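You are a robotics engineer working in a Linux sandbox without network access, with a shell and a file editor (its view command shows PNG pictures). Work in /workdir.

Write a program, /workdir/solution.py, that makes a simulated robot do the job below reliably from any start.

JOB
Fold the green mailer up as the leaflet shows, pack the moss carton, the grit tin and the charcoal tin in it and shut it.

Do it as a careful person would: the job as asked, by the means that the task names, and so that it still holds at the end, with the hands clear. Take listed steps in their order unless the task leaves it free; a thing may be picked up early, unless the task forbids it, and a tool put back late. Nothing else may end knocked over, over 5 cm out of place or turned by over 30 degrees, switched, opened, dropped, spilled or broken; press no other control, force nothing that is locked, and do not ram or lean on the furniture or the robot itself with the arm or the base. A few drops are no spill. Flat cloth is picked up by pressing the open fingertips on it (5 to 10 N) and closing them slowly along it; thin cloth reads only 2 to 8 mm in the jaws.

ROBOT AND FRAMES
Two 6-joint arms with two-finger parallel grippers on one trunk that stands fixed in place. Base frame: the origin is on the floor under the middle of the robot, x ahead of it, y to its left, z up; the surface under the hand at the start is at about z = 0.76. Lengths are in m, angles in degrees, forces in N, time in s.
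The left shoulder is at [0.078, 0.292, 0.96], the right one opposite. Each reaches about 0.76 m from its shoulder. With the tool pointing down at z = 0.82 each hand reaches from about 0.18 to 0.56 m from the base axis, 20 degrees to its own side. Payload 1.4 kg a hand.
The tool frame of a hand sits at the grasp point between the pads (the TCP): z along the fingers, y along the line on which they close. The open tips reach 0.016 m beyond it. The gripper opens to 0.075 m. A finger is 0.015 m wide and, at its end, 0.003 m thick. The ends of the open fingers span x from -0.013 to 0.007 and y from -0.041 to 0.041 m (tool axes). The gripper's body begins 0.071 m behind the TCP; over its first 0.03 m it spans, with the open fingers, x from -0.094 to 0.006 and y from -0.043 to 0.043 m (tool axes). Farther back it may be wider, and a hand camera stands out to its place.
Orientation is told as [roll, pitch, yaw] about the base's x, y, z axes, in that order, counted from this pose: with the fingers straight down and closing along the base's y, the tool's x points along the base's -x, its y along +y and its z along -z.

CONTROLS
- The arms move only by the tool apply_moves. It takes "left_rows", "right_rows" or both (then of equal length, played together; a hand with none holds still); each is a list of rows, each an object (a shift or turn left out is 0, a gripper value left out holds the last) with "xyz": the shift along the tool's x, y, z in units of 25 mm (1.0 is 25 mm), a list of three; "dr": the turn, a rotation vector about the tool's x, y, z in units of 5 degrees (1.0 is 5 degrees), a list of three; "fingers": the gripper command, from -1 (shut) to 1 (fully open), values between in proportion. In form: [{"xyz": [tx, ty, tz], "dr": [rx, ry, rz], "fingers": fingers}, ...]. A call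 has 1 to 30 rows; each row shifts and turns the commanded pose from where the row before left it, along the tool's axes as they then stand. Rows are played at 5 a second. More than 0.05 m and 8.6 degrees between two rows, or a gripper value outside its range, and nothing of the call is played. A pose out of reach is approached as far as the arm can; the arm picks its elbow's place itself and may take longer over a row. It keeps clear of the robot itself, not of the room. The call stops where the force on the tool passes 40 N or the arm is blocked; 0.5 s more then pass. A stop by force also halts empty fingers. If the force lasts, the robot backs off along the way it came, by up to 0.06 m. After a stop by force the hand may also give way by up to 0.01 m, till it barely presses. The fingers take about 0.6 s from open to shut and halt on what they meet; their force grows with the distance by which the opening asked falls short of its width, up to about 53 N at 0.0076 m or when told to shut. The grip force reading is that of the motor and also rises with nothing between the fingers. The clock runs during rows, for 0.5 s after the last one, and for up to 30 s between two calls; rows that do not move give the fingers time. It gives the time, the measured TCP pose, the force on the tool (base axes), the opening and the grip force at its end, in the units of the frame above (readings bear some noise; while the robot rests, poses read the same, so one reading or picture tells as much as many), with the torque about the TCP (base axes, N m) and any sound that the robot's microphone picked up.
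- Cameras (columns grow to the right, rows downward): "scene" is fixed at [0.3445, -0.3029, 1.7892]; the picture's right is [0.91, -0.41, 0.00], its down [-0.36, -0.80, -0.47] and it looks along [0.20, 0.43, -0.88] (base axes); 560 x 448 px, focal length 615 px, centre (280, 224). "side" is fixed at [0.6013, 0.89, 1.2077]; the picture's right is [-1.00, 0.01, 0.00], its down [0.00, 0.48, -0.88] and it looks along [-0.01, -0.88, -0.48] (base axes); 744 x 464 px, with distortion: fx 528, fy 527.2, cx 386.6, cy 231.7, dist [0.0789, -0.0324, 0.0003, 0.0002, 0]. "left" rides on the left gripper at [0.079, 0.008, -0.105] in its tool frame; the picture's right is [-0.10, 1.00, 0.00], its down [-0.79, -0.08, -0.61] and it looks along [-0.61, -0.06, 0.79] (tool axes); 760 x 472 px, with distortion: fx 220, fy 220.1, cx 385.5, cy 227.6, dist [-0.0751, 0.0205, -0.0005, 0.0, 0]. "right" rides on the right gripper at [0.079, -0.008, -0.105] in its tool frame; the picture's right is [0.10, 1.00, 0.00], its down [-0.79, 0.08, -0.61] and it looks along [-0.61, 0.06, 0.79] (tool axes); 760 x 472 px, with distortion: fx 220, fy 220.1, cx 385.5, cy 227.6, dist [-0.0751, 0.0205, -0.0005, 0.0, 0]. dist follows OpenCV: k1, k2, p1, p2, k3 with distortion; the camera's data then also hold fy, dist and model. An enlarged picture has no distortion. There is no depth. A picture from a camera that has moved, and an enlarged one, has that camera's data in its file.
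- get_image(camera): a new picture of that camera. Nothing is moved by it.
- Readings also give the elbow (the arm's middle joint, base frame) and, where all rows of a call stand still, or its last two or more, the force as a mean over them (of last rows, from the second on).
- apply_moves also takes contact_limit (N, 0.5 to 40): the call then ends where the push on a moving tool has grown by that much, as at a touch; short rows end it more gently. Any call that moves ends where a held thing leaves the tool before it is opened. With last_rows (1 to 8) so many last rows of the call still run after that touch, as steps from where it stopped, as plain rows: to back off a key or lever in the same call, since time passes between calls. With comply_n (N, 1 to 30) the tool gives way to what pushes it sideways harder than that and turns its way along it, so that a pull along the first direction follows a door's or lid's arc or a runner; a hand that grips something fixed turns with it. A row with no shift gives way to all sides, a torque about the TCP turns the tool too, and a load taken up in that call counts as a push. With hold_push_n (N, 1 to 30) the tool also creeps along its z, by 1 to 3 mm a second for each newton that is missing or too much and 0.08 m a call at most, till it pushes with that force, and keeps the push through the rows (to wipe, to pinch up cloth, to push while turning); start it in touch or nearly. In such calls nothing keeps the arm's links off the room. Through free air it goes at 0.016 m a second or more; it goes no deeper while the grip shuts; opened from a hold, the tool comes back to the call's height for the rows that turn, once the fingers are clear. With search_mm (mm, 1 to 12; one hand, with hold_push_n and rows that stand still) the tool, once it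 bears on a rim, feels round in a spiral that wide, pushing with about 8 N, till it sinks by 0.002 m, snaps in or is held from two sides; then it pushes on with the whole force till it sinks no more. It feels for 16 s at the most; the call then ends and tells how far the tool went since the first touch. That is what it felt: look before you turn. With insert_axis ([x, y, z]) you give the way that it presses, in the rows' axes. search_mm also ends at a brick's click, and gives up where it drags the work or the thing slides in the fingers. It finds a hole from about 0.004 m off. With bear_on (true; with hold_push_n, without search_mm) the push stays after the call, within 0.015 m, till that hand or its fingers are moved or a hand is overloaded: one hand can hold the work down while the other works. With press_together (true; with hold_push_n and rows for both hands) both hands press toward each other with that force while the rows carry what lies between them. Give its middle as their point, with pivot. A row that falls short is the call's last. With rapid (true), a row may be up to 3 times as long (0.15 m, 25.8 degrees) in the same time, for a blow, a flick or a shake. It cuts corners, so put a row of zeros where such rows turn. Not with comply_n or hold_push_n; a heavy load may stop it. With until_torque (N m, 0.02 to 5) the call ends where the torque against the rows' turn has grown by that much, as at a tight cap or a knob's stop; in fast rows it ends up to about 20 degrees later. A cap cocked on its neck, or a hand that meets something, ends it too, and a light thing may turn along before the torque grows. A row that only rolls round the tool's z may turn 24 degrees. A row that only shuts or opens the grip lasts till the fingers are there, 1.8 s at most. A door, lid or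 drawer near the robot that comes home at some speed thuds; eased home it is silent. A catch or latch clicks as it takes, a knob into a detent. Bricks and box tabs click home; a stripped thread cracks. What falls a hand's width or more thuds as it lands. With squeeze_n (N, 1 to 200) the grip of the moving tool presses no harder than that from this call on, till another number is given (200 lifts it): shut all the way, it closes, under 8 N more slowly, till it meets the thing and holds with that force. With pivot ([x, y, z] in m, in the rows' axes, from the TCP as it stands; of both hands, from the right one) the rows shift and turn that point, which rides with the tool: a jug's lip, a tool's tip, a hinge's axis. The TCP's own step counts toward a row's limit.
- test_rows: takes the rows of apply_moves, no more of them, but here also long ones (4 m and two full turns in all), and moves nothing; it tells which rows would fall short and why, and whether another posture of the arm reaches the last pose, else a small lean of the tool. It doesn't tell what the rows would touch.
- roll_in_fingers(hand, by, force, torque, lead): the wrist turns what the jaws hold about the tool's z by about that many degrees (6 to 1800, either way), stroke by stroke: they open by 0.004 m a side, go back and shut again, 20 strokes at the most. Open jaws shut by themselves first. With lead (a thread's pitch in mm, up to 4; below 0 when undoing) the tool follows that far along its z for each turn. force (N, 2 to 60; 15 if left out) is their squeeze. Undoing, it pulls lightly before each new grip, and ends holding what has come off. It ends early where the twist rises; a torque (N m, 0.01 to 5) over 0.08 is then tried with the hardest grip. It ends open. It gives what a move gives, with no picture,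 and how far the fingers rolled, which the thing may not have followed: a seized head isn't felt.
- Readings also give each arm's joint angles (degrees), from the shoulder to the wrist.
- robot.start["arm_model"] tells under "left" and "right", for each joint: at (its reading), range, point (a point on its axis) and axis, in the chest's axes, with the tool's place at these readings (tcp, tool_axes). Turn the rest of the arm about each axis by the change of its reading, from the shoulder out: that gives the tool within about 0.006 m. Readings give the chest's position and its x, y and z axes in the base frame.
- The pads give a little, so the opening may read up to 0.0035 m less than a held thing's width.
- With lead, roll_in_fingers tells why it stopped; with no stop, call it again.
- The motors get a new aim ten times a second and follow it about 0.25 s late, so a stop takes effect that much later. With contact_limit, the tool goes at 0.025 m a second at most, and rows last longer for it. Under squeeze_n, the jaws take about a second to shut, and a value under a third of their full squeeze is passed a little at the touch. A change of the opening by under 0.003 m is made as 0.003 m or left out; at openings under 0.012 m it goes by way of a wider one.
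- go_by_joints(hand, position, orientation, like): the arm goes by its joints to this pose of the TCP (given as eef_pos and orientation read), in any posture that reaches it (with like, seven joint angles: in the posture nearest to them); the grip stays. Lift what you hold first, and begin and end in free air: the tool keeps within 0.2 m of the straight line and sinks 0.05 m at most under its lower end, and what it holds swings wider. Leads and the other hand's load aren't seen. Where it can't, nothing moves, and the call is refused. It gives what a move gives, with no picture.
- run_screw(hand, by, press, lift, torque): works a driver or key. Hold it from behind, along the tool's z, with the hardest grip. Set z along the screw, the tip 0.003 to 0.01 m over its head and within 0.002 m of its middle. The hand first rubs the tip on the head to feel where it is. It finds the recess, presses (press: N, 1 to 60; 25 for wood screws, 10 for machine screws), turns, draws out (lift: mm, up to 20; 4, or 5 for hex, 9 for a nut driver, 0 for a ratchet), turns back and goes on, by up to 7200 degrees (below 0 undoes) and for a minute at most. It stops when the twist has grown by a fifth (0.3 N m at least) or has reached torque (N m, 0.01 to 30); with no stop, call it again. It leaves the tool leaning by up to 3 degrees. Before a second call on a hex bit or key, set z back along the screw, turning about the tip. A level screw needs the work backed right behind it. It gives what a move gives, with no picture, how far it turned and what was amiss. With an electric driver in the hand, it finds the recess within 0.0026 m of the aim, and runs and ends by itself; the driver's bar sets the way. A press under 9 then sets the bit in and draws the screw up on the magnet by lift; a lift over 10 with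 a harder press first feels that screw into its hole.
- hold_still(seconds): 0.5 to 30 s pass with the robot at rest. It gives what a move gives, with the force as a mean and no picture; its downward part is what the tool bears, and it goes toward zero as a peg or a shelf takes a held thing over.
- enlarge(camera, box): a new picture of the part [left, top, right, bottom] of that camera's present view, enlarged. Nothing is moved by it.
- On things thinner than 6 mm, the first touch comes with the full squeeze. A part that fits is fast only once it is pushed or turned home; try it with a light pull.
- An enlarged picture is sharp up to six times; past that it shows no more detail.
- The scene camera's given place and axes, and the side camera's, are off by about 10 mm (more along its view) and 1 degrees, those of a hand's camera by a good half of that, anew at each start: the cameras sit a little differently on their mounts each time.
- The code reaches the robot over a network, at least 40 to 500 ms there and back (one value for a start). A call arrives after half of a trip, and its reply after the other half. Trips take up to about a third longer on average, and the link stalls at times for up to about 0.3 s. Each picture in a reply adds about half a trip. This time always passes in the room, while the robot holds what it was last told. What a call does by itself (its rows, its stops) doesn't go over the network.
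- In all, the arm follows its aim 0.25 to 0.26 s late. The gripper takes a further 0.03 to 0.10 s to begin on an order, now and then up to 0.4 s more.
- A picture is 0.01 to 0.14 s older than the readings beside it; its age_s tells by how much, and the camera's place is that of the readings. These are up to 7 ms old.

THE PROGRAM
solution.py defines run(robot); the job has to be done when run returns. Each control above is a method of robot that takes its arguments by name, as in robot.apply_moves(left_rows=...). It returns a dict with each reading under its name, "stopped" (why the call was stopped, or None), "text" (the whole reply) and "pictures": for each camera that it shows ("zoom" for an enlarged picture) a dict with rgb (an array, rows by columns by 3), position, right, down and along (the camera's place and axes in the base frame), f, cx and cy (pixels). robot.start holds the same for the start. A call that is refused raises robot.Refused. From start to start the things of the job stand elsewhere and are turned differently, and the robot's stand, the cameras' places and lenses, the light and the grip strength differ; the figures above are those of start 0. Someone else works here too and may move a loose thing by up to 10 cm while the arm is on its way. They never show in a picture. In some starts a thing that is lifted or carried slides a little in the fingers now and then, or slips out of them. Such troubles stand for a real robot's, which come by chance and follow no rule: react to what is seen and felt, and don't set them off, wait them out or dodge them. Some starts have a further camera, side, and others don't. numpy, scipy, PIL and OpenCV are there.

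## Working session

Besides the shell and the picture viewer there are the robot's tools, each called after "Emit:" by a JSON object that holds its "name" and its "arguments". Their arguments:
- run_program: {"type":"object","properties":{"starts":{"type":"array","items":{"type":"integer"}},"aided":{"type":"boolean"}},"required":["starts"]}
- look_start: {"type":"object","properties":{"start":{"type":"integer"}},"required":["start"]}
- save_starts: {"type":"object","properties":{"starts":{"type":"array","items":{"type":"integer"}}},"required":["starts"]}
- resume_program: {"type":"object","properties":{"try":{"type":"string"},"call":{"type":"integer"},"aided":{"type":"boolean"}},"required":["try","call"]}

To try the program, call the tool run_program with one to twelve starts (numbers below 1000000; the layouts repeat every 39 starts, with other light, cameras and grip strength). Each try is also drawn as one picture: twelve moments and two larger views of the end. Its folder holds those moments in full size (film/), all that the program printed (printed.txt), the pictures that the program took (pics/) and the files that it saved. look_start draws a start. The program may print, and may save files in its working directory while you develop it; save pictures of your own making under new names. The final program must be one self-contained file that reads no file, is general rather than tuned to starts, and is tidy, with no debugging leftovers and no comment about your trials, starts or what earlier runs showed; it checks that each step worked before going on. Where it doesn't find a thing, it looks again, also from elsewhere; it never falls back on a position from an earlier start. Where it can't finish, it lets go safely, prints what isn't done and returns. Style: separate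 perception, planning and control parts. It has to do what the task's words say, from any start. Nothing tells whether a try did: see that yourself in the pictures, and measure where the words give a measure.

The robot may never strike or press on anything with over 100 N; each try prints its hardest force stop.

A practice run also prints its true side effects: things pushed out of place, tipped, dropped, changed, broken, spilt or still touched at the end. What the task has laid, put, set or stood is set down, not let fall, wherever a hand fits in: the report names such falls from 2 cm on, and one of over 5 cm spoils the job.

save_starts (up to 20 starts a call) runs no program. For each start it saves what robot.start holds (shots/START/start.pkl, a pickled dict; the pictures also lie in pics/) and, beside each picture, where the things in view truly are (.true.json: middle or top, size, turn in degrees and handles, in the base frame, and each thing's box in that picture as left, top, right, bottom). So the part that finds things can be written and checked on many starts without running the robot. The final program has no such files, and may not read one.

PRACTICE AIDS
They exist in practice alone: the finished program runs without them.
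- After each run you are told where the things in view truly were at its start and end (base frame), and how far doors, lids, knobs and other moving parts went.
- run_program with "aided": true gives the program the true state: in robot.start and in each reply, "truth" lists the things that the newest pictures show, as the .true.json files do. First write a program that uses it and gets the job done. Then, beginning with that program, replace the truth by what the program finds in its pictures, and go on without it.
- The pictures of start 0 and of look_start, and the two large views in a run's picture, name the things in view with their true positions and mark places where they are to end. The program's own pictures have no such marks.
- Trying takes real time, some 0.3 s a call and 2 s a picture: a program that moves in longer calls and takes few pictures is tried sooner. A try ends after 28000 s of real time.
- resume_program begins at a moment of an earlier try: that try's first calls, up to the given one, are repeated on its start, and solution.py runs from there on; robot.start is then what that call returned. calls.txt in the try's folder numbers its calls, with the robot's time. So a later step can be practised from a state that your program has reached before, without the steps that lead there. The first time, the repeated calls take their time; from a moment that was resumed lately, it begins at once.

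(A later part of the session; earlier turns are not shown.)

```bash
cd /workdir && cat src/c_plan.py
```

```text
# ======================================================================================
# Planning
# ======================================================================================

class Block:
    """A box that the arms keep a distance from."""

    def __init__(self, low, high, distance, pose=np.eye(4)):
        self.low, self.high, self.distance, self.pose = np.array(low), np.array(high), distance, pose

    def gaps(self, points):
        local = (points - self.pose[:3, 3]) @ self.pose[:3, :3]
        beyond = np.maximum(self.low - local, local - self.high)
        return norm(np.maximum(beyond, 0)) + np.minimum(beyond.max(-1), 0) - self.distance


BEAM = Block([-0.2, -0.43, 0.83], [0.185, 0.43, 0.893], 0.008)


class Room:
    """The table's edges, the tray, and the blocks that stand for what is around them."""

    def __init__(self, front, left, tray=None):
        self.front, self.left, self.tray = front, left, tray
        self.goods = {}
        self.table = Block([front - 0.02, -2, 0], [2, 2, TABLE], 0)
        self.around = [BEAM, Block([-1, left + 0.01, 0], [2, 2, 0.93], 0.008),
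                       Block([-1, -2, 0], [2, left - TABLE_WIDTH - 0.02, 0.9], 0.008),
                       Block([front + 0.5, -2, 0], [2, 2, 1.05], 0)]
        self.on_tray = [] if tray is None else [Block([*-TRAY, 0], [*TRAY, 0.01], 0.001, tray)]

    def loose(self):
        """The blocks that stand for the goods, by name."""
        return {name: Block(np.multiply(GOODS[name], [-0.5, -0.5, 0]), np.multiply(GOODS[name], [0.5, 0.5, 1]),
                            0.002, pose) for name, pose in self.goods.items()}

    def spare(self, mailer):
        """The least room between the mailer and the tray, the leaflet or the table's left end."""
        outline = EDGES.placed(mailer, Z)[0]
        return min(self.on_tray[0].gaps(outline).min(), self.front + 0.525 - outline[:, 0].max(),
                   self.left + 0.01 - outline[:, 1].max())

    def prying_place(self, blank):
        """The nearest place for the blank at which the fingers get at its front edge."""
        def flaw(shift):
            moved = blank.moved(frame(place=shift) @ blank.pose)
            edge = min(moved.at(-120.7, v)[0] for v in (-40, 40))
            return (norm(shift) + 20 * (max(0.29 - edge, 0) + max(0.004 - self.spare(moved), 0)
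                                        + max(self.front + 0.07 - moved.pose[0, 3], 0))
                    + 4 * max(moved.pose[0, 3] - 0.42, 0))

        return min((mm(x, y, 0) for x in range(-100, 170, 10) for y in (0, -30, 30, 60)), key=flaw)

    def work_place(self, mailer, yaw):
        """The pose that is best for both hands: close to the tray, and well on the table."""
        x = np.clip(0.41, self.front + 0.075, self.front + 0.22)
        poses = [on_table(x, y, yaw) for y in np.arange(0.4, -0.06, -0.005)]
        clear = [self.on_tray[0].gaps(EDGES.placed(mailer.moved(pose), Z)[0]).min() > 0.022 for pose in poses]
        return poses[max(np.argmin(clear + [False]) - 1, 0)]


def lean(pitch, roll, spin):
    """A tool orientation that points forward by pitch and to the left by roll."""
    return turn(Y, -np.asarray(pitch)) @ turn(X, roll) @ turn(Z, spin) @ Arm.DOWN


def around(best, reach, step=10):
    """Values near a preferred one, each with its cost."""
    return [(best + k * step, (k * step / 30) ** 2) for k in range(-(reach // step), reach // step + 1)]


def either(*values):
    return [(value, 0) for value in values]


def postures(pose, pitches, rolls, spins):
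    """Tool orientations in a frame and their costs, from choices of pitch, roll and spin."""
    choices = np.array(list(itertools.product(pitches, rolls, spins)))
    return pose[:3, :3] @ lean(*choices[..., 0].T), choices[..., 1].sum(1)


def any_posture():
    """Tool orientations that lean any way, and their costs."""
    choices = [(tilt, heading, spin) for tilt in (0, 15, 30, 40, 50, 60)
               for heading in range(0, 360, {0: 360, 15: 45}.get(tilt, 20)) for spin in range(-150, 151, 30)]
    tilt, heading, spin = np.array(choices, float).T
    return turn(Z, heading) @ lean(tilt, 0, spin - heading), (tilt / 45) ** 2 + (spin / 150) ** 2


ANY_POSTURE = any_posture()


class Way:
    """A waypoint of the fingers, and the mailer as it stands when they are there.

    push is the force to exert; touch names the panels that the fingers may meet; facing is the
    direction in which the place lies from the shut tips; swing turns the tool with its work;
    point is the part of the tool that is meant.
    """

    def __init__(self, place, mailer, opening=0., push=np.zeros(3), touch=(), facing=np.zeros(3),
                 swing=np.eye(3), spin=0., point=TIP, speed=0.08, dwell=0.):
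        self.place, self.mailer, self.opening, self.push = place, mailer, opening, push
        self.touch, self.facing, self.swing, self.point = touch, facing, swing, point
        self.spin, self.speed, self.dwell = spin, speed, dwell

    def but(self, **changes):
        return Way(**vars(self) | changes)

    def poses(self, rotations):
        rotations = self.swing @ rotations @ turn(Z, -self.spin)
        bulk = abs(self.facing @ rotations) @ mm(6, 2.5, 0)
        return frame(rotations, self.place - bulk[..., None] * self.facing - rotations @ self.point)


class Stroke:
    """Waypoints of one hand with the tool orientation that was chosen for them."""

    def __init__(self, hand, ways, rotation, margin=0., cost=0.):
        self.hand, self.ways, self.rotation, self.margin, self.cost = hand, ways, rotation, margin, cost
        self.score = min(margin, 0.008) - 0.002 * cost
        self.poses = np.array([way.poses(rotation) for way in ways])

    def part(self, start, end=None):
        return Stroke(self.hand, self.ways[start:end], self.rotation, self.margin, self.cost)

    def shifted(self, shift):
        stroke = self.part(0)
        stroke.poses = frame(place=shift) @ self.poses
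        return stroke


def sphere_gaps(centres, radii, others, other_radii):
    """The least gap from each of several sets of spheres to another set."""
    squares = (centres ** 2).sum(-1)[..., None] + (others ** 2).sum(-1) - 2 * centres @ others.T
    return (np.sqrt(np.maximum(squares, 0)) - radii[:, None] - other_radii).min((-1, -2))


class Planner:
    """Chooses orientations and paths that are within reach and clear of everything."""

    APART = 0.028
    LAG = 0.128  # how far the motors' aim may lie from the tool before the arm counts as blocked
    TOLERANCE = np.array([[0.003], [0.009]])

    def __init__(self, arms, room):
        self.arms, self.room = arms, room
        self.random = np.random.default_rng(0)
        depth = TIP[2] - gripper_balls(0)[:, 2]
        self.keep = np.full(len(arms['left'].balls(Arm.DRAWN_AT, 0)[1]), 0.015)
        self.keep[:GRIPPER] = np.minimum(0.08 * depth - 0.001, 0.008)

    def margins(self, hand, joints, opening, mailer, other, touch=(), keep=None):
        """How much more room than needed the arm has at several postures: from the rest, from the card."""
        centres, radii = self.arms[hand].balls(joints, opening)
        needed = radii + (self.keep if keep is None else keep)
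        gaps = np.min([block.gaps(centres) for block in self.room.around], 0)
        near = np.min([block.gaps(centres) for block in [self.room.table] + self.room.on_tray], 0)
        first = FINGERS if 'table' in touch else 0
        gaps[:, first:] = np.minimum(gaps, near)[:, first:]
        for name, block in self.room.loose().items():
            first = FINGERS if name in touch else 0
            gaps[:, first:] = np.minimum(gaps[:, first:], block.gaps(centres[:, first:]))
        card = np.full(len(joints), np.inf)
        for name, pose in mailer.frames.items():
            part = slice(FINGERS if name in touch else 0, -8)
            local = (centres[:, part] - pose[:3, 3]) @ pose[:3, :3]
            gap = np.hypot(np.maximum(PANELS[name].outside(local), 0), local[..., 2]) - CARD / 2
            card = np.minimum(card, (gap - needed[part]).min(1))
        itself = (norm(centres[:, -12:] - centres[:, GRIPPER - 1, None]) - radii[-12:]).min(1) - 0.04
        least = np.minimum((gaps - needed).min(1), itself)
        if other is not None:
            least = np.minimum(least, sphere_gaps(centres, radii, *other) - self.APART)
        return np.array([least, card])

    def swept(self, stroke):
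        """The spheres that an arm fills in the course of a stroke."""
        arm = self.arms[stroke.hand]
        parts = [arm.balls(arm.joints_at(pose), way.opening) for pose, way in zip(stroke.poses, stroke.ways)]
        return tuple(np.concatenate(part) for part in zip(*parts))

    def strokes(self, hand, ways, choices, other=None):
        """All orientations in which a hand can follow waypoints, the best one first."""
        arm, (rotations, costs) = self.arms[hand], choices
        margins = np.full((2, len(costs)), np.inf)
        for way in ways:
            poses = way.poses(rotations)
            aims = arm.motor_aim(poses, way.push, way.point)
            leeway = np.minimum(arm.leeway(aims), arm.leeway(arm.joints_at(poses)))
            lag = np.nan_to_num(norm((arm.forward(aims) - arm.forward(arm.motor_aim(poses)))[..., :3, 3]))
            margins[0] = np.min([margins[0], leeway / 1000 - 0.005, (self.LAG - lag) / 3], 0)
        for way in [ways[-1], *ways[:-1]]:
            alive = (margins > -self.TOLERANCE).all(0)
            if alive.any():
                joints = arm.joints_at(way.poses(rotations[alive]))
                margins[:, alive] = np.minimum(margins[:, alive], self.margins(
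                    hand, joints, way.opening, way.mailer, other, way.touch))
        alive, margins = (margins > -self.TOLERANCE).all(0), margins.min(0)
        best = np.argsort(0.002 * costs - np.minimum(margins, 0.008))
        best = best[alive[best]][:60]
        return [Stroke(hand, ways, rotations[i], margins[i], costs[i]) for i in best]

    def team(self, holds, *tasks):
        """The best stroke to hold with, and for each task the best stroke that is clear of it."""
        def thinned(strokes, count):
            return [(s, self.swept(Stroke(s.hand, s.ways[::-2], s.rotation) if len(s.ways) > 5 else s))
                    for s in strokes[:count // 2] + strokes[count // 2::max(1, 2 * len(strokes) // count)]]

        tasks = [thinned(strokes, 24) for strokes in tasks]
        best, best_score = None, -np.inf
        for hold, held in thinned(holds, 60):
            if hold.score + sum(task[0][0].score for task in tasks) <= best_score:
                break
            team, score = [hold], hold.score
            for task in tasks:
                pick, pick_score = None, -np.inf
                for work, balls in task:
                    if work.score > pick_score:
                        spare = sphere_gaps(*balls, *held) - self.APART
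                        if spare > 0 and work.score + min(spare - 0.015, 0) / 2 > pick_score:
                            pick, pick_score = work, work.score + min(spare - 0.015, 0) / 2
                team, score = team + [pick], score + pick_score
            if score > best_score:
                best, best_score = team, score
        if best is None:
            raise Trouble('the hands would be in the way of each other')
        return best

    def path(self, hand, start, goal, opening, mailer, other, load=0.):
        """Closely spaced joint angles that lead from one posture to another, or None."""
        arm = self.arms[hand]
        ends = np.array([start, goal])
        poses = arm.base @ arm.forward(ends)
        keep = np.maximum(self.keep + 0.008, 0.014)
        keep[:2] += load
        allowed = np.minimum(self.margins(hand, ends, opening, mailer, other, keep=keep), 0)[:, None] - 0.002

        def clear(joints):
            tips = carry(arm.base @ arm.forward(joints), TIP)
            bound = (allowed + 0.15 * norm(tips[:, None] - carry(poses, TIP))).min(2)
            return (self.margins(hand, joints, opening, mailer, other, keep=keep) >= np.minimum(bound, 0)).all(0)

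        def travel(joints, others):
            return norm(arm.balls(joints, 0)[0][..., ::9, :] - arm.balls(others, 0)[0][..., ::9, :]).max(-1)

        def leg(a, b, spacing):
            return np.linspace(a, b, int(travel(a, b) / spacing) + 2)

        if clear(leg(start, goal, 0.008)).all():
            return leg(start, goal, 0.02)
        for count, scatter in ((40, 1), (120, 1.5), (240, 2.5)):
            nodes = self.stopovers(arm, ends, poses, count, scatter)
            nodes = np.vstack([ends, nodes[clear(nodes)]])
            marks = arm.balls(nodes, 0)[0][:, ::9]
            lengths = norm(marks[:, None] - marks).max(-1) + 0.03
            checked = set()
            for _ in range(6 * count):
                before = dijkstra(lengths, indices=1, return_predecessors=True)[1]
                if before[0] < 0:
                    break
                route = [0]
                while route[-1] != 1:
                    route.append(before[route[-1]])
                for i, j in zip(route, route[1:]):
                    if (i, j) not in checked and not clear(leg(nodes[i], nodes[j], 0.008)).all():
                        lengths[i, j] = lengths[j, i] = np.inf
                        break
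                    checked.add((i, j))
                else:
                    return np.vstack([leg(nodes[i], nodes[j], 0.02) for i, j in zip(route, route[1:])])
        return None

    def survey_poses(self, hand, blank, seat, other, count=6):
        """Poses like those of the work, as unlike as can be, from which a hand sees the blank."""
        arm, draw = self.arms[hand], lambda low, high: self.random.uniform(low, high, 600)
        rotations = lean(draw(-15, 40), -arm.side * draw(-10, 55), draw(-100, 100))
        tips = np.c_[draw(0.32, 0.55), blank.pose[1, 3] + draw(-0.14, 0.14), TABLE + draw(0.07, 0.15)]
        poses = frame(rotations, tips - rotations @ TIP)
        poses = poses[arm.leeway(arm.solve(poses)) > 10]
        poses = poses[self.margins(hand, arm.solve(poses), WIDE, blank, other).min(0) > 0.03]
        rays = unit(carry(inverse(poses @ seat)[:, None], carry(blank.pose, EDGES.points[EDGES.cut][::6])))
        seen = ((abs(rays[..., 0]) < 1.5 * rays[..., 2]) & (abs(rays[..., 1]) < 0.95 * rays[..., 2])).mean(1)
        poses = poses[np.argsort(-seen)[:max(count, len(poses) // 2)]]
        joints = arm.solve(poses) * [1.5, 1, 1, 1, 1, 0.5]
        chosen = [0]
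        while len(chosen) < count:
            chosen.append(norm(joints[:, None] - joints[chosen]).min(1).argmax())
        return poses[sorted(chosen, key=lambda i: joints[i, 5])]

    def stopovers(self, arm, ends, poses, count, scatter):
        """Postures to pass through: drawn back from either end, or raised between them."""
        drawn = [frame(place=distance * way) @ pose for pose in poses
                 for way in (Z, -pose[:3, 2], unit(Z - pose[:3, 2]), unit(Z - X), unit(Z + arm.side * Y))
< truncated lines 296-300 >
....side, 0.08], 0.04 * scatter, (count, 3))
        nodes = arm.joints_at(np.vstack([drawn, frame(place=shifts) @ arm.base @ arm.forward(joints)]))
        return nodes[arm.leeway(nodes) > 3]


CREASE = 0.9  # N m that one metre of fresh crease takes before it gives
HOLD = 0.032
GENTLE = 0.022  # m/s at which a tip may meet the table


def springs_to(peak):
    """The angle at which a crease comes to rest after it was bent to another."""
    return 0.62 * peak - 9


def resistance(name, radius, start, angle):
    """The force, at a distance from a crease that rests at one angle, that holds it at another."""
    share = np.clip((angle - start) / max(20, 1.5 * start), 0, 1 - max(angle, 0) / 400)
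    return share * CREASE * np.ptp(PANELS[name].outline @ PANELS[name].axis) / radius


def press_ways(mailer, spot, force, later=(), opening=0.):
    """Come down on a flat panel and press on it, clear of the mailer's later states too."""
    place, down, touch = mailer.at(*spot, 3), -Z * (opening == 0), ['floor', 'left outer', 'right outer', 'table']
    landed = Way(place, mailer, opening, -2 * Z, touch, down, speed=GENTLE)
    return [Way(place + 0.025 * Z, mailer, opening), landed.but(place=place + 0.005 * Z, push=0 * Z, speed=0.06), landed,
            *(landed.but(mailer=state, push=-force * Z, speed=0.06) for state in (mailer, *later))]


def drag_ways(mailer, shift):
    """Press on the flat blank and slide it along, against its friction on the table."""
    ways = press_ways(mailer, (0, 0), 10)
    start, moved = ways[-1], mailer.moved(frame(place=shift) @ mailer.pose)
    pulls = [(0, mailer, 5), (1, moved, 5), (1, moved, 0)]
    return [*ways, *(Way(start.place + share * shift, state, 0, start.push + pull * unit(shift), start.touch, -Z)
                     for share, state, pull in pulls), Way(start.place + shift + 0.02 * Z, moved)]


def front_grip_ways(mailer, v, angles=()):
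    """Come down over the front wall, grip it and turn it to the given angles."""
    def way(angle, slant=0., height=36, opening=0.):
        turned = mailer.folded({'front': angle})
        return Way(turned.at(-56.5 - height, v, 0, 'front'), turned, opening, touch=['front'],
                   swing=turn(mailer.along(Y), angle + slant - 90))

    start = mailer.angles['front']
    slant = np.clip(80 - start, 0, 8)
    over = way(start, slant, 64, HOLD)
    return [over.but(place=over.place + 0.022 * Z, touch=()), way(start, slant, 36, HOLD), way(start + slant),
            *map(way, angles)]


def side_grip_ways(mailer, hand, u):
    """Come down over a finished side wall and grip it."""
    touch = [f'{hand} {part}' for part in ('outer', 'top', 'inner', 'front ear', 'back ear')]
    return [Way(mailer.at(u, SIDE[hand] * 89.9, z), mailer, opening, touch=touch * (z < 70))
            for z, opening in ((82, 0.04), (32, 0.04), (32, 0))]


def ear_grip_ways(mailer, hand):
    """Come down over a back ear, grip it, and stand the back wall upright by it."""
    ear = f'{hand} back ear'
    upright = mailer.folded({'back': 93, ear: 88})

    def way(share, height=35, opening=0.):
        state = mailer.folded({name: mailer.angles[name] + share * (upright.angles[name] - mailer.angles[name])
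                               for name in ('back', ear)})
        return Way(state.at(56.5 + height, SIDE[hand] * 124, 0, ear), state, opening, touch=[ear] * (height < 70),
                   swing=state.frames[ear][:3, :3] @ upright.frames[ear][:3, :3].T, speed=0.06)

    return [way(0, 84, HOLD), way(0, 35, HOLD), way(0), way(0.5), way(1)]


def carried(way, move):
    """The waypoint of a gripping hand after it has moved the mailer."""
    return Way(carry(move, way.place), way.mailer.moved(move @ way.mailer.pose), touch=way.touch,
               swing=move[:3, :3] @ way.swing)


def fold_ways(mailer, name, spot, goal, touch=(), sag=0., dwell=0.5):
    """Push a panel round its crease with the shut tips, hold it there, and let it spring back.

    Where the fingers' flanks may touch the panels, the tips pass lower by up to sag.
    """
    panel, start = PANELS[name], mailer.angles[name]
    radius = norm(np.cross(mm(*spot, 0) - panel.point, panel.axis))
    rest = max(start, springs_to(min(goal, 150)))

    def way(angle, standoff=0., loaded_from=start):
        state = mailer.folded({name: angle})
        facing = state.frames[name][:3, 2]
        place = state.at(*spot, panel=name) - facing * (CARD / 2 + standoff) - sag * cosd(min(angle, 90)) * Z
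        flank = [name] if standoff == 0 and goal - angle > 45 else []
        return Way(place, state, push=resistance(name, radius, loaded_from, angle) * facing,
                   touch=[*touch, *flank], facing=facing)

    angles = np.linspace(start, goal, int((goal - start) / 20) + 2)
    return [way(start, 0.02 + sag), *map(way, angles[:-1]), way(goal).but(dwell=dwell),
            way((goal + rest) / 2, 0, rest), way(rest, 0, rest), way(rest, 0.014 + sag, rest)]


def lever_ways(mailer, v, finger):
    """Stand one finger on the floor, pinch the front wall's edge with the other, and tip the hand."""
    far = TIP - finger * 0.035 * Y

    def way(angle, height=0, force=0, reach=0, opening=WIDE, speed=0.05):
        swing = turn(mailer.along(Y), angle)
        return Way(mailer.at(-51.5, v, 3 + height) - swing @ mailer.along(mm(reach, 0, 0)),
                   mailer.folded({'front': angle}), opening, -force * Z, ['floor', 'front', 'table'],
                   swing=swing, point=far + finger * mm(0, reach, 0), speed=speed)

    return [way(0, 25), way(0, 5), way(0, 0, 2, 36, speed=GENTLE), way(0, 0, 26, 14),
            *(way(a, 0, 24, -min(a, 14), 0, 0.03) for a in (4, 10, 16, 22, 27)),
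            way(27, 0, 20), way(27), way(27, 30).but(mailer=mailer.folded({'front': 8}))]


def wedge_ways(mailer, v, finger, goal, dwell):
    """Raise the front wall from under its edge on the slanted inner face of an open finger."""
    opening, start = 0.055, max(mailer.angles['front'], 0)
    depth = 9 if start < 3 else np.clip(64 * sind(start) - 2, 5, 12)

    def way(angle, force=0., back=0., lower=depth, speed=0.05):
        out, up = mailer.along([-cosd(angle), 0, sind(angle)]), mailer.along([sind(angle), 0, cosd(angle)])
        on_edge = 0.0642 * out + mailer.along(mm(0.3 * lower, 0, -lower))
        on_face = 0.053 * out - CARD / 2 * up + mailer.along(mm(0, 0, 1.5))
        place = mailer.at(-56.5, v, 0) + on_edge + np.clip((angle - 50) / 30, 0, 1) * (on_face - on_edge)
        grip = 2.8 / np.tan(np.radians(min(22 + angle, 90))) * (back == 0)
        return Way(place - mailer.along(mm(back, 0, 0)), mailer.folded({'front': angle}), opening,
                   force * up - grip * out, ['front', 'left front ear', 'right front ear', 'table'],
                   point=TIP + finger * opening / 2 * Y, speed=speed)

    rest = springs_to(goal)
    angles = [start, start + 4, *np.linspace(start + 12, goal, 8)]
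    ways = [way(a, resistance('front', 0.055, start, a)) for a in angles]
    return [way(start, 0, 12, depth - 22), way(start, 0, 12, speed=GENTLE), *ways[:-1],
            ways[-1].but(dwell=dwell), way((goal + rest) / 2, 0.7), way(rest, 0, 16)]


def heave_ways(mailer, lifted, hand, u):
    """Slip the shut tips under the lifted side of the mailer, and swing its outer wall up on them."""
    side = SIDE[hand]
    touch = [f'{hand} {part}' for part in ('outer', 'top', 'inner', 'front ear', 'back ear')]

    def way(v, z, angle, force):
        state = mailer.folded({touch[0]: angle})
        return Way(mailer.at(u, side * v, z), state, push=force * state.frames[touch[0]][:3, 2], touch=touch)

    return [way(245, 15, 0, 0).but(mailer=lifted), way(200, 9, 0, 0).but(mailer=lifted),
            way(186, 18, 30, 1), way(168, 34, 40, 1.3), way(146, 50, 50, 1.6), way(122, 56, 66, 2),
            way(106, 56, 82, 2), way(95, 54, 92, 2), way(115, 56, 72, 0.7), way(145, 52, 50, 0),
            way(175, 55, 48, 0)]


def lid_way(mailer, angle, start=0., out=0):
    """The open left hand astride the lid's far corner, its lower finger bearing the back wall."""
    opening, force = 0.05, resistance('back', 0.184, start, angle)
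    state = mailer.folded({'back': angle, 'lid': 12 * force})
    place = state.at(240, 50 + out, -1.5 - 20 * max(cosd(angle), 0), 'tuck')
    place[2] = max(place[2], TABLE + 0.009)
    return Way(place, state, opening, force * state.frames['lid'][:3, 2], ['lid', 'tuck'],
               spin=-min(angle, 95) * 0.9, point=TIP + opening / 2 * Y)


def roll_over_ways(mailer, hand, u=20):
    """Turn an inner wall over with one finger while the other keeps the outer wall up, then pinch.

    The finger keeps away from the upper crease: bent too far, it sets the tabs on the floor.
    """
    side = SIDE[hand]
    outer, top, inner = walls = [f'{hand} {part}' for part in ('outer', 'top', 'inner')]
    touch = [*walls, f'{hand} front ear', f'{hand} back ear']

    def way(place, state, force):
        opening = np.clip(0.099 - side * carry(inverse(mailer.pose), place)[1], 0.026, WIDE)
        return Way(place, state, opening, force * state.frames[inner][:3, 2], touch,
                   swing=turn(mailer.along(X), -side * np.interp(state.angles[inner], [50, 80], [10, 3])),
                   point=TIP - side * opening / 2 * Y, speed=0.05)

    def stand(angle, standoff=0):
        state = mailer.folded({outer: angle})
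        return way(state.at(u, side * 227.6, 0, inner) + mailer.along(mm(0, side * (3 + standoff), -18)), state, 0)

    def bend(first, second, radius):
        state = mailer.folded({outer: 90, top: first, inner: second} | ({'back': 91} if first > 55 else {}))
        return way(state.at(u, side * (165.2 + radius), -1.5, inner), state, min(first / 20, 1) * 120 / (radius + 6))

    start, rolled = mailer.angles[outer], mailer.folded(dict.fromkeys(walls, 90) | {'back': 91})
    return [stand(start, 16), *map(stand, np.linspace(start, 76, 3)),
            *itertools.starmap(bend, [(4, 4, 30), (20, 15, 30), (38, 28, 31), (52, 42, 32),
                                      (58, 56, 36), (62, 72, 42), (64, 86, 48), (66, 98, 50)]),
            Way(mailer.at(u, side * 89.9, 16), rolled, 0, touch=touch, speed=0.03)]


def pack_ways(mailer, name, pose, lowered, final):
    """Pick a good up, lower it into the mailer, and slide it sideways to its place."""
    width, height = GOODS[name][1], mm(0, 0, 7)
    swing = pose[:3, :3] @ mailer.pose[:3, :3].T
    pick = Way(carry(pose, height), mailer, min(width + 0.02, WIDE), touch=[name, 'table'], swing=swing, speed=0.04)
    held = Way(mailer.at(*lowered, 3) + height, mailer, 0, touch=['floor', 'lid', 'tuck', 'table', *GOODS], speed=0.05)
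    end = held.but(place=mailer.at(*final, 3) + height, speed=0.03)

    def above(way, rise, **changes):
        return way.but(place=way.place + rise * Z, **changes)

    loose = end.but(opening=width + 0.005)
    return [above(pick, 0.045), pick, pick.but(opening=0), above(pick, 0.05, opening=0, speed=0.08),
            above(held, 0.075, opening=0, touch=['lid', 'tuck']), above(held, 0.03, speed=0.08), above(held, 0.003),
            above(end, 0.003), end.but(push=-1.5 * Z, speed=GENTLE), loose,
            above(loose, 0.025), above(loose, 0.08, speed=0.1)]


def twist_ways(mailer, hand, reach, peak=116):
    """Grip the tuck flap's end from the side, and turn the hand about the flap's crease."""
    def way(angle, opening=0., out=0):
        state = mailer.folded({'tuck': angle})
        return Way(state.at(230.5 + reach + out / 3, SIDE[hand] * (58 + out), 0, 'tuck'), state, opening,
                   touch=['tuck'] * (out == 0), swing=state.frames['tuck'][:3, :3] @ upright.T)

    upright = mailer.pose[:3, :3] @ turn(Y, -90)
    start, rest = mailer.angles['tuck'], springs_to(peak)
    return [way(start, HOLD, 45), way(start, HOLD), *map(way, np.linspace(start, peak, 7)),
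            way((peak + rest) / 2), way(rest), way(rest, 0.02), way(rest, 0.02, 45)]


def curl_ways(mailer, hand, finger, peak):
    """Sweep a wing round with the nearer finger, and pinch it toward the lid that the other backs."""
    name, side, radius = f'{hand} wing', SIDE[hand], 42
    start, ahead = mailer.angles[name], mailer.frames['lid'][:3, 2]

    def way(angle, standoff=0., opening=None, load=1):
        state = mailer.folded({name: angle})
        facing = state.frames[name][:3, 2]
        place = state.at(184, side * (83 + radius), -1.5 - standoff, name) - 0.003 * max(cosd(angle), 0) * ahead
        backed = (place - mailer.at(184, 0, -1.5, 'lid')) @ ahead
        opening = opening or (backed + np.interp(angle, [90, 140], [0.008, 0]) if angle > 90 else 0.05)
        force = load * resistance(name, radius / 1000, start, angle) * (facing - min(facing @ ahead, 0) * ahead)
        return Way(place, state, opening, force, [name, 'lid'] * (standoff == 0),
                   point=TIP + finger * opening / 2 * Y, speed=0.06)

    pinch = way(peak).but(dwell=2)
    loose = Way(pinch.place + (0.066 - pinch.opening) * ahead, mailer.folded({name: 92}), 0.072,
                touch=[name, 'lid'], point=TIP + finger * 0.036 * Y)
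    return [way(start, 16), *map(way, np.linspace(start, peak, 9)[:-1]), pinch, loose,
            loose.but(place=loose.place + mailer.along(mm(0, side * 70, 0)), touch=())]


def shut_ways(mailer, finger, v):
    """Take the roof that lid and tuck make between the fingers, lead the tuck in, and press."""
    start, rest = mailer.angles['lid'], mailer.angles['tuck']
    touch = ['lid', 'tuck']

    def roof(lid, tuck, pitch, reach, force=0., rise=0.):
        state = mailer.folded({'lid': lid, 'tuck': tuck})
        swing = turn(mailer.along(Y), -pitch)
        near, across = state.at(230.5 + reach, v, -1.5, 'tuck'), swing @ mailer.along(X)
        normal = state.frames['lid'][:3, 2]
        opening = (state.at(230.5, v, -1.5, 'lid') - near) @ normal / (across @ normal)
        return Way(near + rise * Z, state, opening + 0.003 * (lid < 20), force * normal - force * Z, touch * (rise == 0),
                   swing=swing, point=TIP + finger * opening / 2 * Y, speed=0.04)

    def press(lid, force, rise=0.):
        state = mailer.folded({'lid': lid, 'tuck': np.interp(lid, [68, 90], [102, 90])})
        return Way(state.at(180, v, -1.5, 'lid') + rise * Z, state, WIDE, force * state.frames['lid'][:3, 2], touch,
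                   swing=turn(mailer.along(Y), -12), point=TIP - finger * WIDE / 2 * Y, speed=0.03)

    first = roof(start, max(rest, 92), -4, 36).but(mailer=mailer)
    return [first.but(place=first.place + 0.042 * Z, touch=()), first.but(push=-1.5 * Z),
            roof(max(start, 8), 104, -6, 40, 1), roof(24, 112, -2, 42, 1.5), roof(40, 114, 8, 42, 1.5),
            roof(54, 114, 18, 41, 1.5), roof(66, 113, 24, 39, 1.5),
            press(69, 3), press(80, 5), press(90, 6), press(90, 12), press(90, 0), press(90, 0, 0.04)]
```

```bash
cd /workdir && cat src/d_ctl.py && cat dev.py && cat mk fall && cat fake.py
```

```text
# ======================================================================================
# Control
# ======================================================================================

class Bump(Trouble):
    """A move was stopped before its end."""


class Hands:
    """Moves the two hands through true poses with given pushes, and takes the pictures."""

    def __init__(self, robot):
        self.robot, self.reading = robot, robot.start
        self.arms = {hand: Arm(hand) for hand in SIDE}
        self.aim = {hand: self.read_pose(hand) for hand in SIDE}
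        self.opening = {hand: self.reading[f'{hand}_opening'] for hand in SIDE}
        self.push = {hand: np.zeros(3) for hand in SIDE}
        self.cameras = {}
        self.clicks = 0
        self.laden = False

    def read_pose(self, hand):
        roll, pitch, yaw = self.reading[f'{hand}_orientation']
        return frame(turn(Z, yaw) @ turn(Y, pitch) @ turn(X, roll) @ Arm.DOWN,
                     self.reading[f'{hand}_eef_pos'])

    def joints(self, hand):
        return self.arms[hand].true_joints(self.read_pose(hand), -self.push[hand])

    def pose(self, hand):
        return self.arms[hand].true_pose(self.read_pose(hand), -self.push[hand])

    def tip(self, hand, point=TIP):
        return carry(self.pose(hand), point)

    def force(self, hand, point=TIP):
        arm = self.arms[hand]
        return arm.exerted(arm.solve(self.aim[hand]), arm.solve(self.read_pose(hand)), point)

    def width(self, hand):
        return self.reading[f'{hand}_opening']

    def balls(self, hand):
        return self.arms[hand].balls(self.joints(hand), self.width(hand))

    def view(self, camera, box=None):
        """A new picture, with the camera's pose as far as it has been measured."""
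        if box is None:
            picture = self.robot.get_image(camera=camera)['pictures'][camera]
        else:
            picture = self.robot.enlarge(camera=camera, box=box)['pictures']['zoom']
        view = View(picture)
        if camera in self.cameras:
            view.pose = self.cameras[camera]
        elif camera in SIDE and self.arms[camera].mount is not None:
            view.pose = self.pose(camera) @ self.arms[camera].mount
        view.blockers = tuple(np.concatenate(part) for part in zip(*map(self.balls, SIDE)))
        return view

    def play(self, steps, rest=2, **options):
        """Play each hand's list of (motors' aim, opening), one row for each, and let them rest."""
        rows = {}
        for hand, aims in steps.items():
            rows[hand] = []
            for aim, opening in aims:
                pose = self.arms[hand].forward(aim)
                step = difference(self.aim[hand], pose)
                rows[hand].append({'xyz': (step[:3] / 0.025).tolist(), 'dr': (step[3:] / 5).tolist(),
                                   'fingers': float(np.clip(2 * opening / WIDE - 1, -1, 1))})
                self.aim[hand], self.opening[hand] = pose, opening
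        count = max(map(len, rows.values())) + rest
        for first in range(0, count, 30):
            self.reading = self.robot.apply_moves(**options, **{
                f'{hand}_rows': (part + [{}] * count)[first:min(first + 30, count)]
                for hand, part in rows.items()})
            self.clicks += (self.reading.get('heard') or '').count('click')
            reason = self.reading['stopped'] or ''
            if reason or 'approached as far as' in self.reading['text']:
                meant = {hand: [(self.arms[hand].solve(self.aim[hand]), self.opening[hand])] for hand in SIDE}
                for hand in SIDE if reason else rows:
                    self.aim[hand] = self.read_pose(hand)
                stop_log(self)
                if 'left the tool' in reason and not self.laden:
                    done = first + int(re.search(r'row (\d+)', reason).group(1))
                    return self.resume(meant | steps, done, rest, **options)
                for hand in SIDE if reason else rows:
                    self.push[hand] = np.zeros(3)
                raise Bump(reason or 'a pose was out of reach')

    def resume(self, steps, done, rest, **options):
        """Go on with steps that were cut short because card slid in the fingers."""
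        left = {}
        for hand, aims in steps.items():
            (aim, opening), *later = aims[min(done, len(aims)) - 1:]
            start = self.arms[hand].solve(self.aim[hand])
            count = int(3 * self.rows_between(hand, start, aim)) + 1
            left[hand] = [(joints, opening) for joints in np.linspace(start, aim, count + 1)[1:]] + later
        self.play(left, rest, **options)

    def rows_between(self, hand, start, end):
        step = difference(*self.arms[hand].forward(np.array([start, end])))
        return max(norm(step[:3]) / 0.036, norm(step[3:]) / 7.5)

    def travel(self, hand, path, opening, rest=1):
        """Follow closely spaced joint angles through free air."""
        arm = self.arms[hand]
        aims = np.vstack([arm.solve(self.aim[hand]), arm.motor_aim(arm.base @ arm.forward(path[1:]))])
        times = np.cumsum([0] + [self.rows_between(hand, a, b) + 1e-6 for a, b in zip(aims, aims[1:])])
        count = int(times[-1] + 3)
        speeds = np.minimum(1, 0.35 * np.minimum(np.arange(count) + 1, count - np.arange(count)))
        ticks = np.cumsum(speeds) / speeds.sum() * times[-1]
        self.push[hand] = np.zeros(3)
        self.play({hand: [(np.array([np.interp(t, times, column) for column in aims.T]), opening)
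                          for t in ticks]}, rest)

    def follow(self, *strokes, rest=2, **options):
        """Run strokes of one hand or of both, waypoint by waypoint and in step."""
        steps = {stroke.hand: [] for stroke in strokes}
        last = {hand: (self.arms[hand].solve(self.aim[hand]), self.opening[hand]) for hand in steps}
        for index in range(len(strokes[0].ways)):
            goals, count = {}, 1
            for stroke in strokes:
                hand, way, arm = stroke.hand, stroke.ways[index], self.arms[stroke.hand]
                aim = arm.motor_aim(stroke.poses[index], way.push, way.point)
                if np.isnan(aim).any():
                    raise Trouble('a pose is out of reach')
                goals[hand], self.push[hand] = (aim, way.opening), way.push
                travel = norm(carry(arm.forward(aim) - arm.forward(last[hand][0]), TIP))
                count = max(count, self.rows_between(hand, last[hand][0], aim), 5 * travel / way.speed - 0.2)
            for hand, goal in goals.items():
                steps[hand] += zip(*(np.linspace(a, b, int(np.ceil(count)) + 1)[1:]
                                     for a, b in zip(last[hand], goal)))
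            last = goals
        self.play(steps, rest, **options)

    def run(self, stroke):
        """Follow a stroke; where it dwells, make up for what the tip falls short, and wait."""
        done = 0
        for index, way in enumerate(stroke.ways):
            if way.dwell:
                self.follow(stroke.part(done, index + 1))
                shift = np.zeros(3)
                for _ in range(3):
                    short = carry(stroke.poses[index], way.point) - self.tip(stroke.hand, way.point)
                    if norm(short) < 0.003 or norm(shift) > 0.018 or norm(self.force(stroke.hand)) > 9:
                        break
                    shift += unit(short) * min(norm(short), 0.012)
                    self.follow(stroke.part(index, index + 1).shifted(shift))
                self.reading = self.robot.hold_still(seconds=way.dwell)
                done = index + 1
        if done < len(stroke.ways):
            self.follow(stroke.part(done))

    def grip(self, hand, opening, rest=4, **options):
        self.play({hand: [(self.arms[hand].solve(self.aim[hand]), opening)]}, rest, **options)


# ---- dev hooks ----
import pickle,io,base64,zlib,traceback,time
np.set_printoptions(suppress=True,linewidth=220,precision=1)
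_log=open('log.txt','a')
def log(*a): print(*a,file=_log,flush=True)
SHORT={'front wall':'front','back wall':'back','lid':'lid','tuck flap':'tuck'}
for _h in SIDE:
    for _a,_b in (('front ear',)*2,('back ear',)*2,('outer wall','outer'),('wall top','top'),('inner wall','inner'),('lid wing','wing')): SHORT[f'{_h} {_a}']=f'{_h} {_b}'
def ab(n): return ''.join(w[0] for w in n.split()) if ' ' in n else n[:2].upper()
def show(A): return ' '.join('%s=%.0f'%(ab(n),a) for n,a in A.items() if abs(a)>=1.5)
class Spy:
    def __init__(s,r,n=0): s.r=r; s.n=n; s.start=r.start; s.Refused=r.Refused; s.truth={}; s.t=0; s.pic=None; s.note(r.start)
    def note(s,x):
        for t in x.get('truth',[]): s.truth[t['name']]=t
        s.t=x.get('time_s',s.t)
        if x.get('pictures'): s.pic=list(x['pictures'].values())[0]
    def __getattr__(s,name):
        def f(**k):
            x=getattr(s.r,name)(**k); s.n+=1; s.note(x)
            if name in('apply_moves','hold_still'):
                for k2 in x:
                    if k2 not in('text','pictures','truth','stopped','time_s') and not k2.startswith(('left','right','chest','stopped')): log('   KEY',s.n,k2,x[k2])
                for l in x['text'].split('\n'):
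                    if not l.startswith(('left_','right_','time_s','chest','left joints','right joints')): log('   TXT',s.n,l[:200])
            return x
        return f
class Pk(pickle.Pickler):
    def persistent_id(s,o):
        if isinstance(o,Spy): return '@robot'
        if isinstance(o,type) and globals().get(o.__name__) is o: return o.__name__
class Un(pickle.Unpickler):
    def persistent_load(s,p): return s.robot if p=='@robot' else globals()[p]
Room.goods={}
Hands.clicks=0; Hands.laden=False
def stop_log(s):
    for h in SIDE: log('   STOP',h,'model',s.force(h,np.zeros(3)),'read',-np.array(s.reading[h+'_wrist_force']),'push',s.push[h])
_follow=Hands.follow
def follow(s,*st,**k):
    try: _follow(s,*st,**k)
    finally:
        if VERBOSE:
            for x in st:
                w=x.ways[-1]; B=inverse(w.mailer.pose)
                log('   %d %s'%(s.robot.n,x.hand[0]),np.round(carry(B,w.place)*1000),'err',rotate(B,s.tip(x.hand,w.point)-carry(x.poses[-1],w.point))*1000,'P',rotate(B,s.force(x.hand,w.point)),'op %.1f'%(1000*s.width(x.hand)),*(['DRIFT',h,d] for h in SIDE for d in [s.force(h,np.zeros(3))+s.reading[h+'_wrist_force']] if norm(d)>6))
Hands.follow=follow
class DevJob(Job):
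    def true_mailer(s):
        R=s.hands.robot; t=R.truth.get('green mailer')
        pose=s.gauge@on_table(*t['centre'][:2],t['yaw']+90) if t else s.mailer.pose
        A={SHORT[n[13:]]:t['now'] for n,t in R.truth.items() if n[13:] in SHORT and 'now' in t}
        m=Mailer(pose,s.mailer.angles|A); C={SHORT[n[13:]]:x['centre'] for n,x in R.truth.items() if n[13:] in SHORT}
        def kids(n): return [k for k in PANELS if PANELS[k].parent==n]
        for n in [n for n in m.angles if n not in A]:
            K=[k for k in kids(n)+sum(map(kids,kids(n)),[]) if k in A and (PANELS[k].parent in A or PANELS[k].parent==n or PANELS[k].parent=='lid')]
            if K and n in('front','back','left outer','right outer'):
                def e(a): f=m.folded({n:a}); return sum(norm(carry(f.frames[k],(PANELS[k].outline.min(0)+PANELS[k].outline.max(0))/2)-carry(s.gauge,C[k]))**2 for k in K)
                A[n]=float(min(range(-5,160),key=e)); m=m.folded({n:A[n]})
        return m,[ab(n) for n in s.mailer.angles if n not in A],t
    def survey(s):
        R=s.hands.robot; Job.survey(s); t=R.truth['green mailer']
        s.gauge=s.mailer.pose@inverse(on_table(*t['centre'][:2],t['yaw']+90))
        a,b=(np.array(R.truth[n]['centre'][:2]) for n in('grit tin','charcoal tin')); r=s.planner.room
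        s.planner.room=Room(*find_table(s.hands.view('scene')),s.gauge@on_table(*(a+b)/2,np.degrees(np.arctan2(*(b-a)[::-1]))))
        log('misfit %.2f'%s.misfit,'gauge',difference(on_table(*t['centre'][:2],t['yaw']+90),s.mailer.pose)*[1e3,1e3,1e3,1,1,1],'table %.3f %.3f'%(s.planner.room.front,s.planner.room.left))
    def find_goods(s):
        R=s.hands.robot; s.hands.view('scene'); r=s.planner.room
        for n in GOODS:
            if n not in R.truth:
                x,y=np.clip(View(s.scene_pic).pixels(r.tray[:3,3]),[80,64],[480,384]).astype(int).tolist(); s.hands.view('scene',[x-80,y-64,x+80,y+64])
            t=R.truth[n]; r.goods[n]=s.gauge@frame(turn(Z,t['yaw']),[*t['centre'][:2],t['foot_top_z'][0]])
    def look(s,*a,**k):
        R=s.hands.robot; R.truth={}; V={}
        c=View(s.scene_pic).pixels(s.mailer.at(40,0,60)); x,y=np.clip(c,[110,88],[450,360]).astype(int).tolist()
        for n,box in (('scene',[x-110,y-88,x+110,y+88]),('left',None),('right',None)):
            v=s.hands.view(n,box); V[n]=(R.pic,v.pose,v.blockers)
        m,missing,t=s.true_mailer()
        for n in [n for n in m.angles if abs(m.angles[n])>8 or abs(s.mailer.angles[n])>8]:
            if ab(n) in missing:
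                x,y=np.clip(View(s.scene_pic).pixels(carry(m.frames[n],PANELS[n].outline.mean(0))),[30,24],[530,424]).astype(int).tolist()
                s.hands.view('scene',[x-30,y-24,x+30,y+24]); m,missing,t=s.true_mailer()
        pickle.dump(dict(call=R.n,views=V,truth=(m.pose,m.angles),expected=(s.mailer.pose,s.mailer.angles),missing=missing,raw=R.truth),open('looks.pkl','ab'))
        log('%d %.0fs LOOK'%(R.n,R.t),np.round(m.pose[:2,3]*1000),'%.0f'%yaw_of(m.pose),'tilt',t and t['tilt'],show(m.angles),'?'+','.join(missing) if missing else '')
        s.mailer=m
        G=[(n[:4],carry(inverse(m.pose)@s.gauge,R.truth[n]['centre'])*1000,round(wrap(R.truth[n]['yaw']-yaw_of(m.pose),180)),R.truth[n]['tilt']) for n in GOODS if n in R.truth]
        G=[g for g in G if abs(g[1][1])<100]
        if G: log('    goods',*G)
def run(robot):
    spy=Spy(robot)
    if CHECK:
        u=Un(io.BytesIO(zlib.decompress(base64.b64decode(CHECK)))); u.robot=spy; job,done,spy.n=u.load(); steps=DevJob.STEPS[DevJob.STEPS.index(done)+1:]
    else: job=DevJob(spy); steps=DevJob.STEPS; job.scene_pic=robot.start['pictures']['scene']
    for name in steps:
        log('==',name,spy.n,'%.0fs'%spy.t)
        try: getattr(job,name)()
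        except Exception as e:
            log('FAILED',repr(e),[f.name for f in traceback.extract_tb(e.__traceback__)][1:] if isinstance(e,Trouble) else traceback.format_exc()[-600:])
            job.look(); break
        job.hands.reading={k:v for k,v in job.hands.reading.items() if k not in('pictures','truth')}
        with open(f'ck_{name}_{spy.n}.pkl','wb') as f: Pk(f).dump((job,name,spy.n))
        if name==LAST: break
def peek(s,tag,hand,point=TIP,B=None):
    R=s.hands.robot; R.truth={}; c=View(s.scene_pic).pixels(s.mailer.at(0,SIDE[hand]*80,30)); x,y=np.clip(c,[70,56],[490,392]).astype(int).tolist()
    s.hands.view('scene',[x-60,y-48,x+60,y+48]); m,_,t=s.true_mailer(); I=inverse(B if B is not None else s.mailer.pose); r=s.hands.reading
    log(R.n,tag,'tip',carry(I,s.hands.tip(hand,point))*1000,'P',rotate(I,s.hands.force(hand,point)),'op %.1f g %.1f'%(r[hand+'_opening']*1000,r[hand+'_gripper_force']),'box',(I@m.pose)[:2,3]*1000,'%.0f'%yaw_of(I@m.pose),show({n:a for n,a in m.angles.items() if ab(n) not in _ and not n.startswith(OTHER[hand])}),'tab %.1f'%(SIDE[hand]*carry(inverse(m.pose),m.at(0,SIDE[hand]*231,0,hand+' inner'))[1]*1000))
    return m
#!/usr/bin/env python3
# ./mk LAST [run-prefix done-step] [-q]   (dev build)   |   ./mk final
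import sys,glob,base64,zlib,os
a=[x for x in sys.argv[1:] if x!='-q']; s=''.join(open(f).read() for f in sorted(glob.glob('src/*.py')))
if a[0]!='final':
    ck=''
    if len(a)>2:
        f=glob.glob(f'runs/{a[1]}*/ck_{a[2]}_[0-9]*.pkl')[0]; ck=base64.b64encode(zlib.compress(open(f,'rb').read())).decode(); print(f)
    s+=f'\nLAST={a[0]!r}\nVERBOSE={"-q" not in sys.argv}\nCHECK={ck!r}\n'+open('dev.py').read()+(open('exp.py').read() if os.path.exists('exp.py') else '')
compile(s,'solution.py','exec'); open('solution.py','w').write(s)
#!/bin/bash
export OMP_NUM_THREADS=1
(python3 fake.py 0,2,4,6,8,10,12,14,16,18,20,22,24 "$@" > f1.txt & python3 fake.py 1,3,5,7,9,11,13,15,17,19,21,23 "$@" > f2.txt; wait); cat f1.txt f2.txt | sed 's/survey [0-9/s]* //; s/\/[0-9]*s//g; s/\([a-z]\)[a-z]*_\([a-z]\)[a-z]* \(-\?[0-9]\)/\1\2\3/g' | cut -c1-250
# offline kinematic stand-in: python3 fake.py START [first step]
import sys,pickle,time,traceback
exec(''.join(open(f'src/{f}.py').read() for f in ('a_geo','b_per','c_plan','d_ctl','e_job')))
from scipy.spatial.transform import Rotation as Rot
np.set_printoptions(suppress=True,linewidth=200,precision=1)
L=pickle.load(open('layouts.pkl','rb')); V='-v' in sys.argv
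def angles_of(R,m):
    R=m.pose[:3,:3].T@R@Arm.DOWN; a=Rot.from_matrix(R).as_euler('YXZ',degrees=True); return np.round([-a[0],a[1],a[2]]).astype(int).tolist()
class FakeHands(Hands):
    t=0
    def put(s,h,T,op):
        e=Rot.from_matrix(T[:3,:3]@Arm.DOWN).as_euler('xyz',degrees=True); s.reading=dict(s.reading); s.reading.update({h+'_orientation':e,h+'_eef_pos':T[:3,3],h+'_opening':op})
    def play(s,steps,rest=2,**o):
        s.t+=.2*(max(map(len,steps.values()))+rest)+.8
        for h,a in steps.items():
            for q,op in a:
                T=s.arms[h].forward(q); d=difference(s.aim[h],T); assert norm(d[:3])<.05 and norm(d[3:])<8.6,d
                s.aim[h]=T; s.opening[h]=op
            s.put(h,T,op)
    def follow(s,*st,**k):
        Hands.follow(s,*st,**k)
        if any(x.ways[-1].point is PALM for x in st): s.clicks+=2
        for x in st: a=s.arms[x.hand]; q=a.joints_at(x.poses[-1]); s.put(x.hand,a.forward(q-a.SAG*sum(a.torques(q,-x.ways[-1].push))),x.ways[-1].opening)
class FakeJob(Job):
    def look(s,*a,**k):
        for h in SIDE:
            if s.hands.opening[h]==.04 and getattr(s,'rolling',None)==h: s.mailer=s.mailer.folded({f'{h} {p}':90 for p in('outer','top','inner')})
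    def roll_over(s,h): s.rolling=h; Job.roll_over(s,h); s.rolling=None
    def find_goods(s): s.planner.room.goods={n:frame(turn(Z,y),[*c[:2],.726]) for n,(c,y) in s.lay['goods'].items()}
    def survey(s):
        for h in SIDE: s.park(h)
        s.mailer=Mailer(s.lay['blank']); s.planner.room=Room(s.lay['front'],s.lay['left'],s.lay['tray'])
    def approach(s,st):
        if V: print('    ',st.hand[0],np.round(carry(inverse(s.mailer.pose),st.ways[1].place)*1000),angles_of(st.rotation,s.mailer),'m %.1f'%(st.margin*1000))
        if V and st.margin<.003: print("        ",explain(s.planner,st.hand,st.ways,(st.rotation[None],0),s.hands.balls(OTHER[st.hand])))
        s.worst=min(s.worst,st.margin); Job.approach(s,st)
def explain(p,hand,ways,choices,other=None):
    arm=p.arms[hand]; R=choices[0]; T={}
    for i,w in enumerate(ways):
        P=w.poses(R); q=arm.joints_at(P); T[i,'reach']=np.minimum(arm.leeway(arm.motor_aim(P,w.push,w.point)),arm.leeway(q))/1000-.005
        q=np.nan_to_num(q); c,r=arm.balls(q,w.opening); need=r+p.keep
        for n,b in zip(['table','beam','bench','rtab','leaf','tray'],[p.room.table]+p.room.around+p.room.on_tray):
            T[i,n]=(b.gaps(c)-need)[:,FINGERS if 'table' in w.touch and n in('table','tray') else 0:].min(1)
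        for n,f in w.mailer.frames.items():
            l=(c-f[:3,3])@f[:3,:3]; g=np.hypot(np.maximum(PANELS[n].outside(l),0),l[...,2])-CARD/2-need
            if n not in w.touch: T[i,n+'/f']=g[:,:FINGERS].min(1)
            T[i,n]=g[:,FINGERS:].min(1)
        if other is not None: T[i,'arm']=sphere_gaps(c,r,*other)-p.APART
    K=list(T); M=np.array([T[k] for k in K]); b=M.min(0).argmax()
    return 'best %s: '%angles_of(R[b],ways[0].mailer)+' '.join('%d:%s=%.0f'%(*K[i],M[i,b]*1000) for i in np.argsort(M[:,b])[:6])
_st=Planner.strokes; CALLS=[]
def strokes(p,*a):
    CALLS.append(a); return _st(p,*a)
Planner.strokes=strokes
class R:
    def hold_still(s,seconds): j.hands.t+=seconds; return j.hands.reading
def peek(s,tag,h,*a): return s.mailer.folded({f'{h} {p}':90 for p in('outer','top','inner')})
for st in map(int,sys.argv[1].split(',')):
    r=R(); r.start=pickle.load(open(f'shots/{st}/start.pkl','rb')); j=FakeJob(r); j.hands.__class__=FakeHands; j.lay=L[st]; out=[]
    for name in j.STEPS:
        t=time.time(); j.worst=.099
        if V: print(name)
        try: getattr(j,name)()
        except Trouble as e:
            out.append(f'{name} FAILED {e} @{[f.lineno and f.name for f in traceback.extract_tb(sys.exc_info()[2])][1:]}')
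            if V or '-e' in sys.argv:
                for a in CALLS[-int(sys.argv[-1]) if sys.argv[-1].isdigit() else -2:]: print('  !',a[0],explain(j.planner,*a))
            break
        out.append('%s %.0f/%.0fs'%(name,j.worst*1000,time.time()-t))
    print(st,np.round(j.mailer.pose[:2,3]*1000),'%.0fs'%j.hands.t,' '.join(out),flush=True)
```

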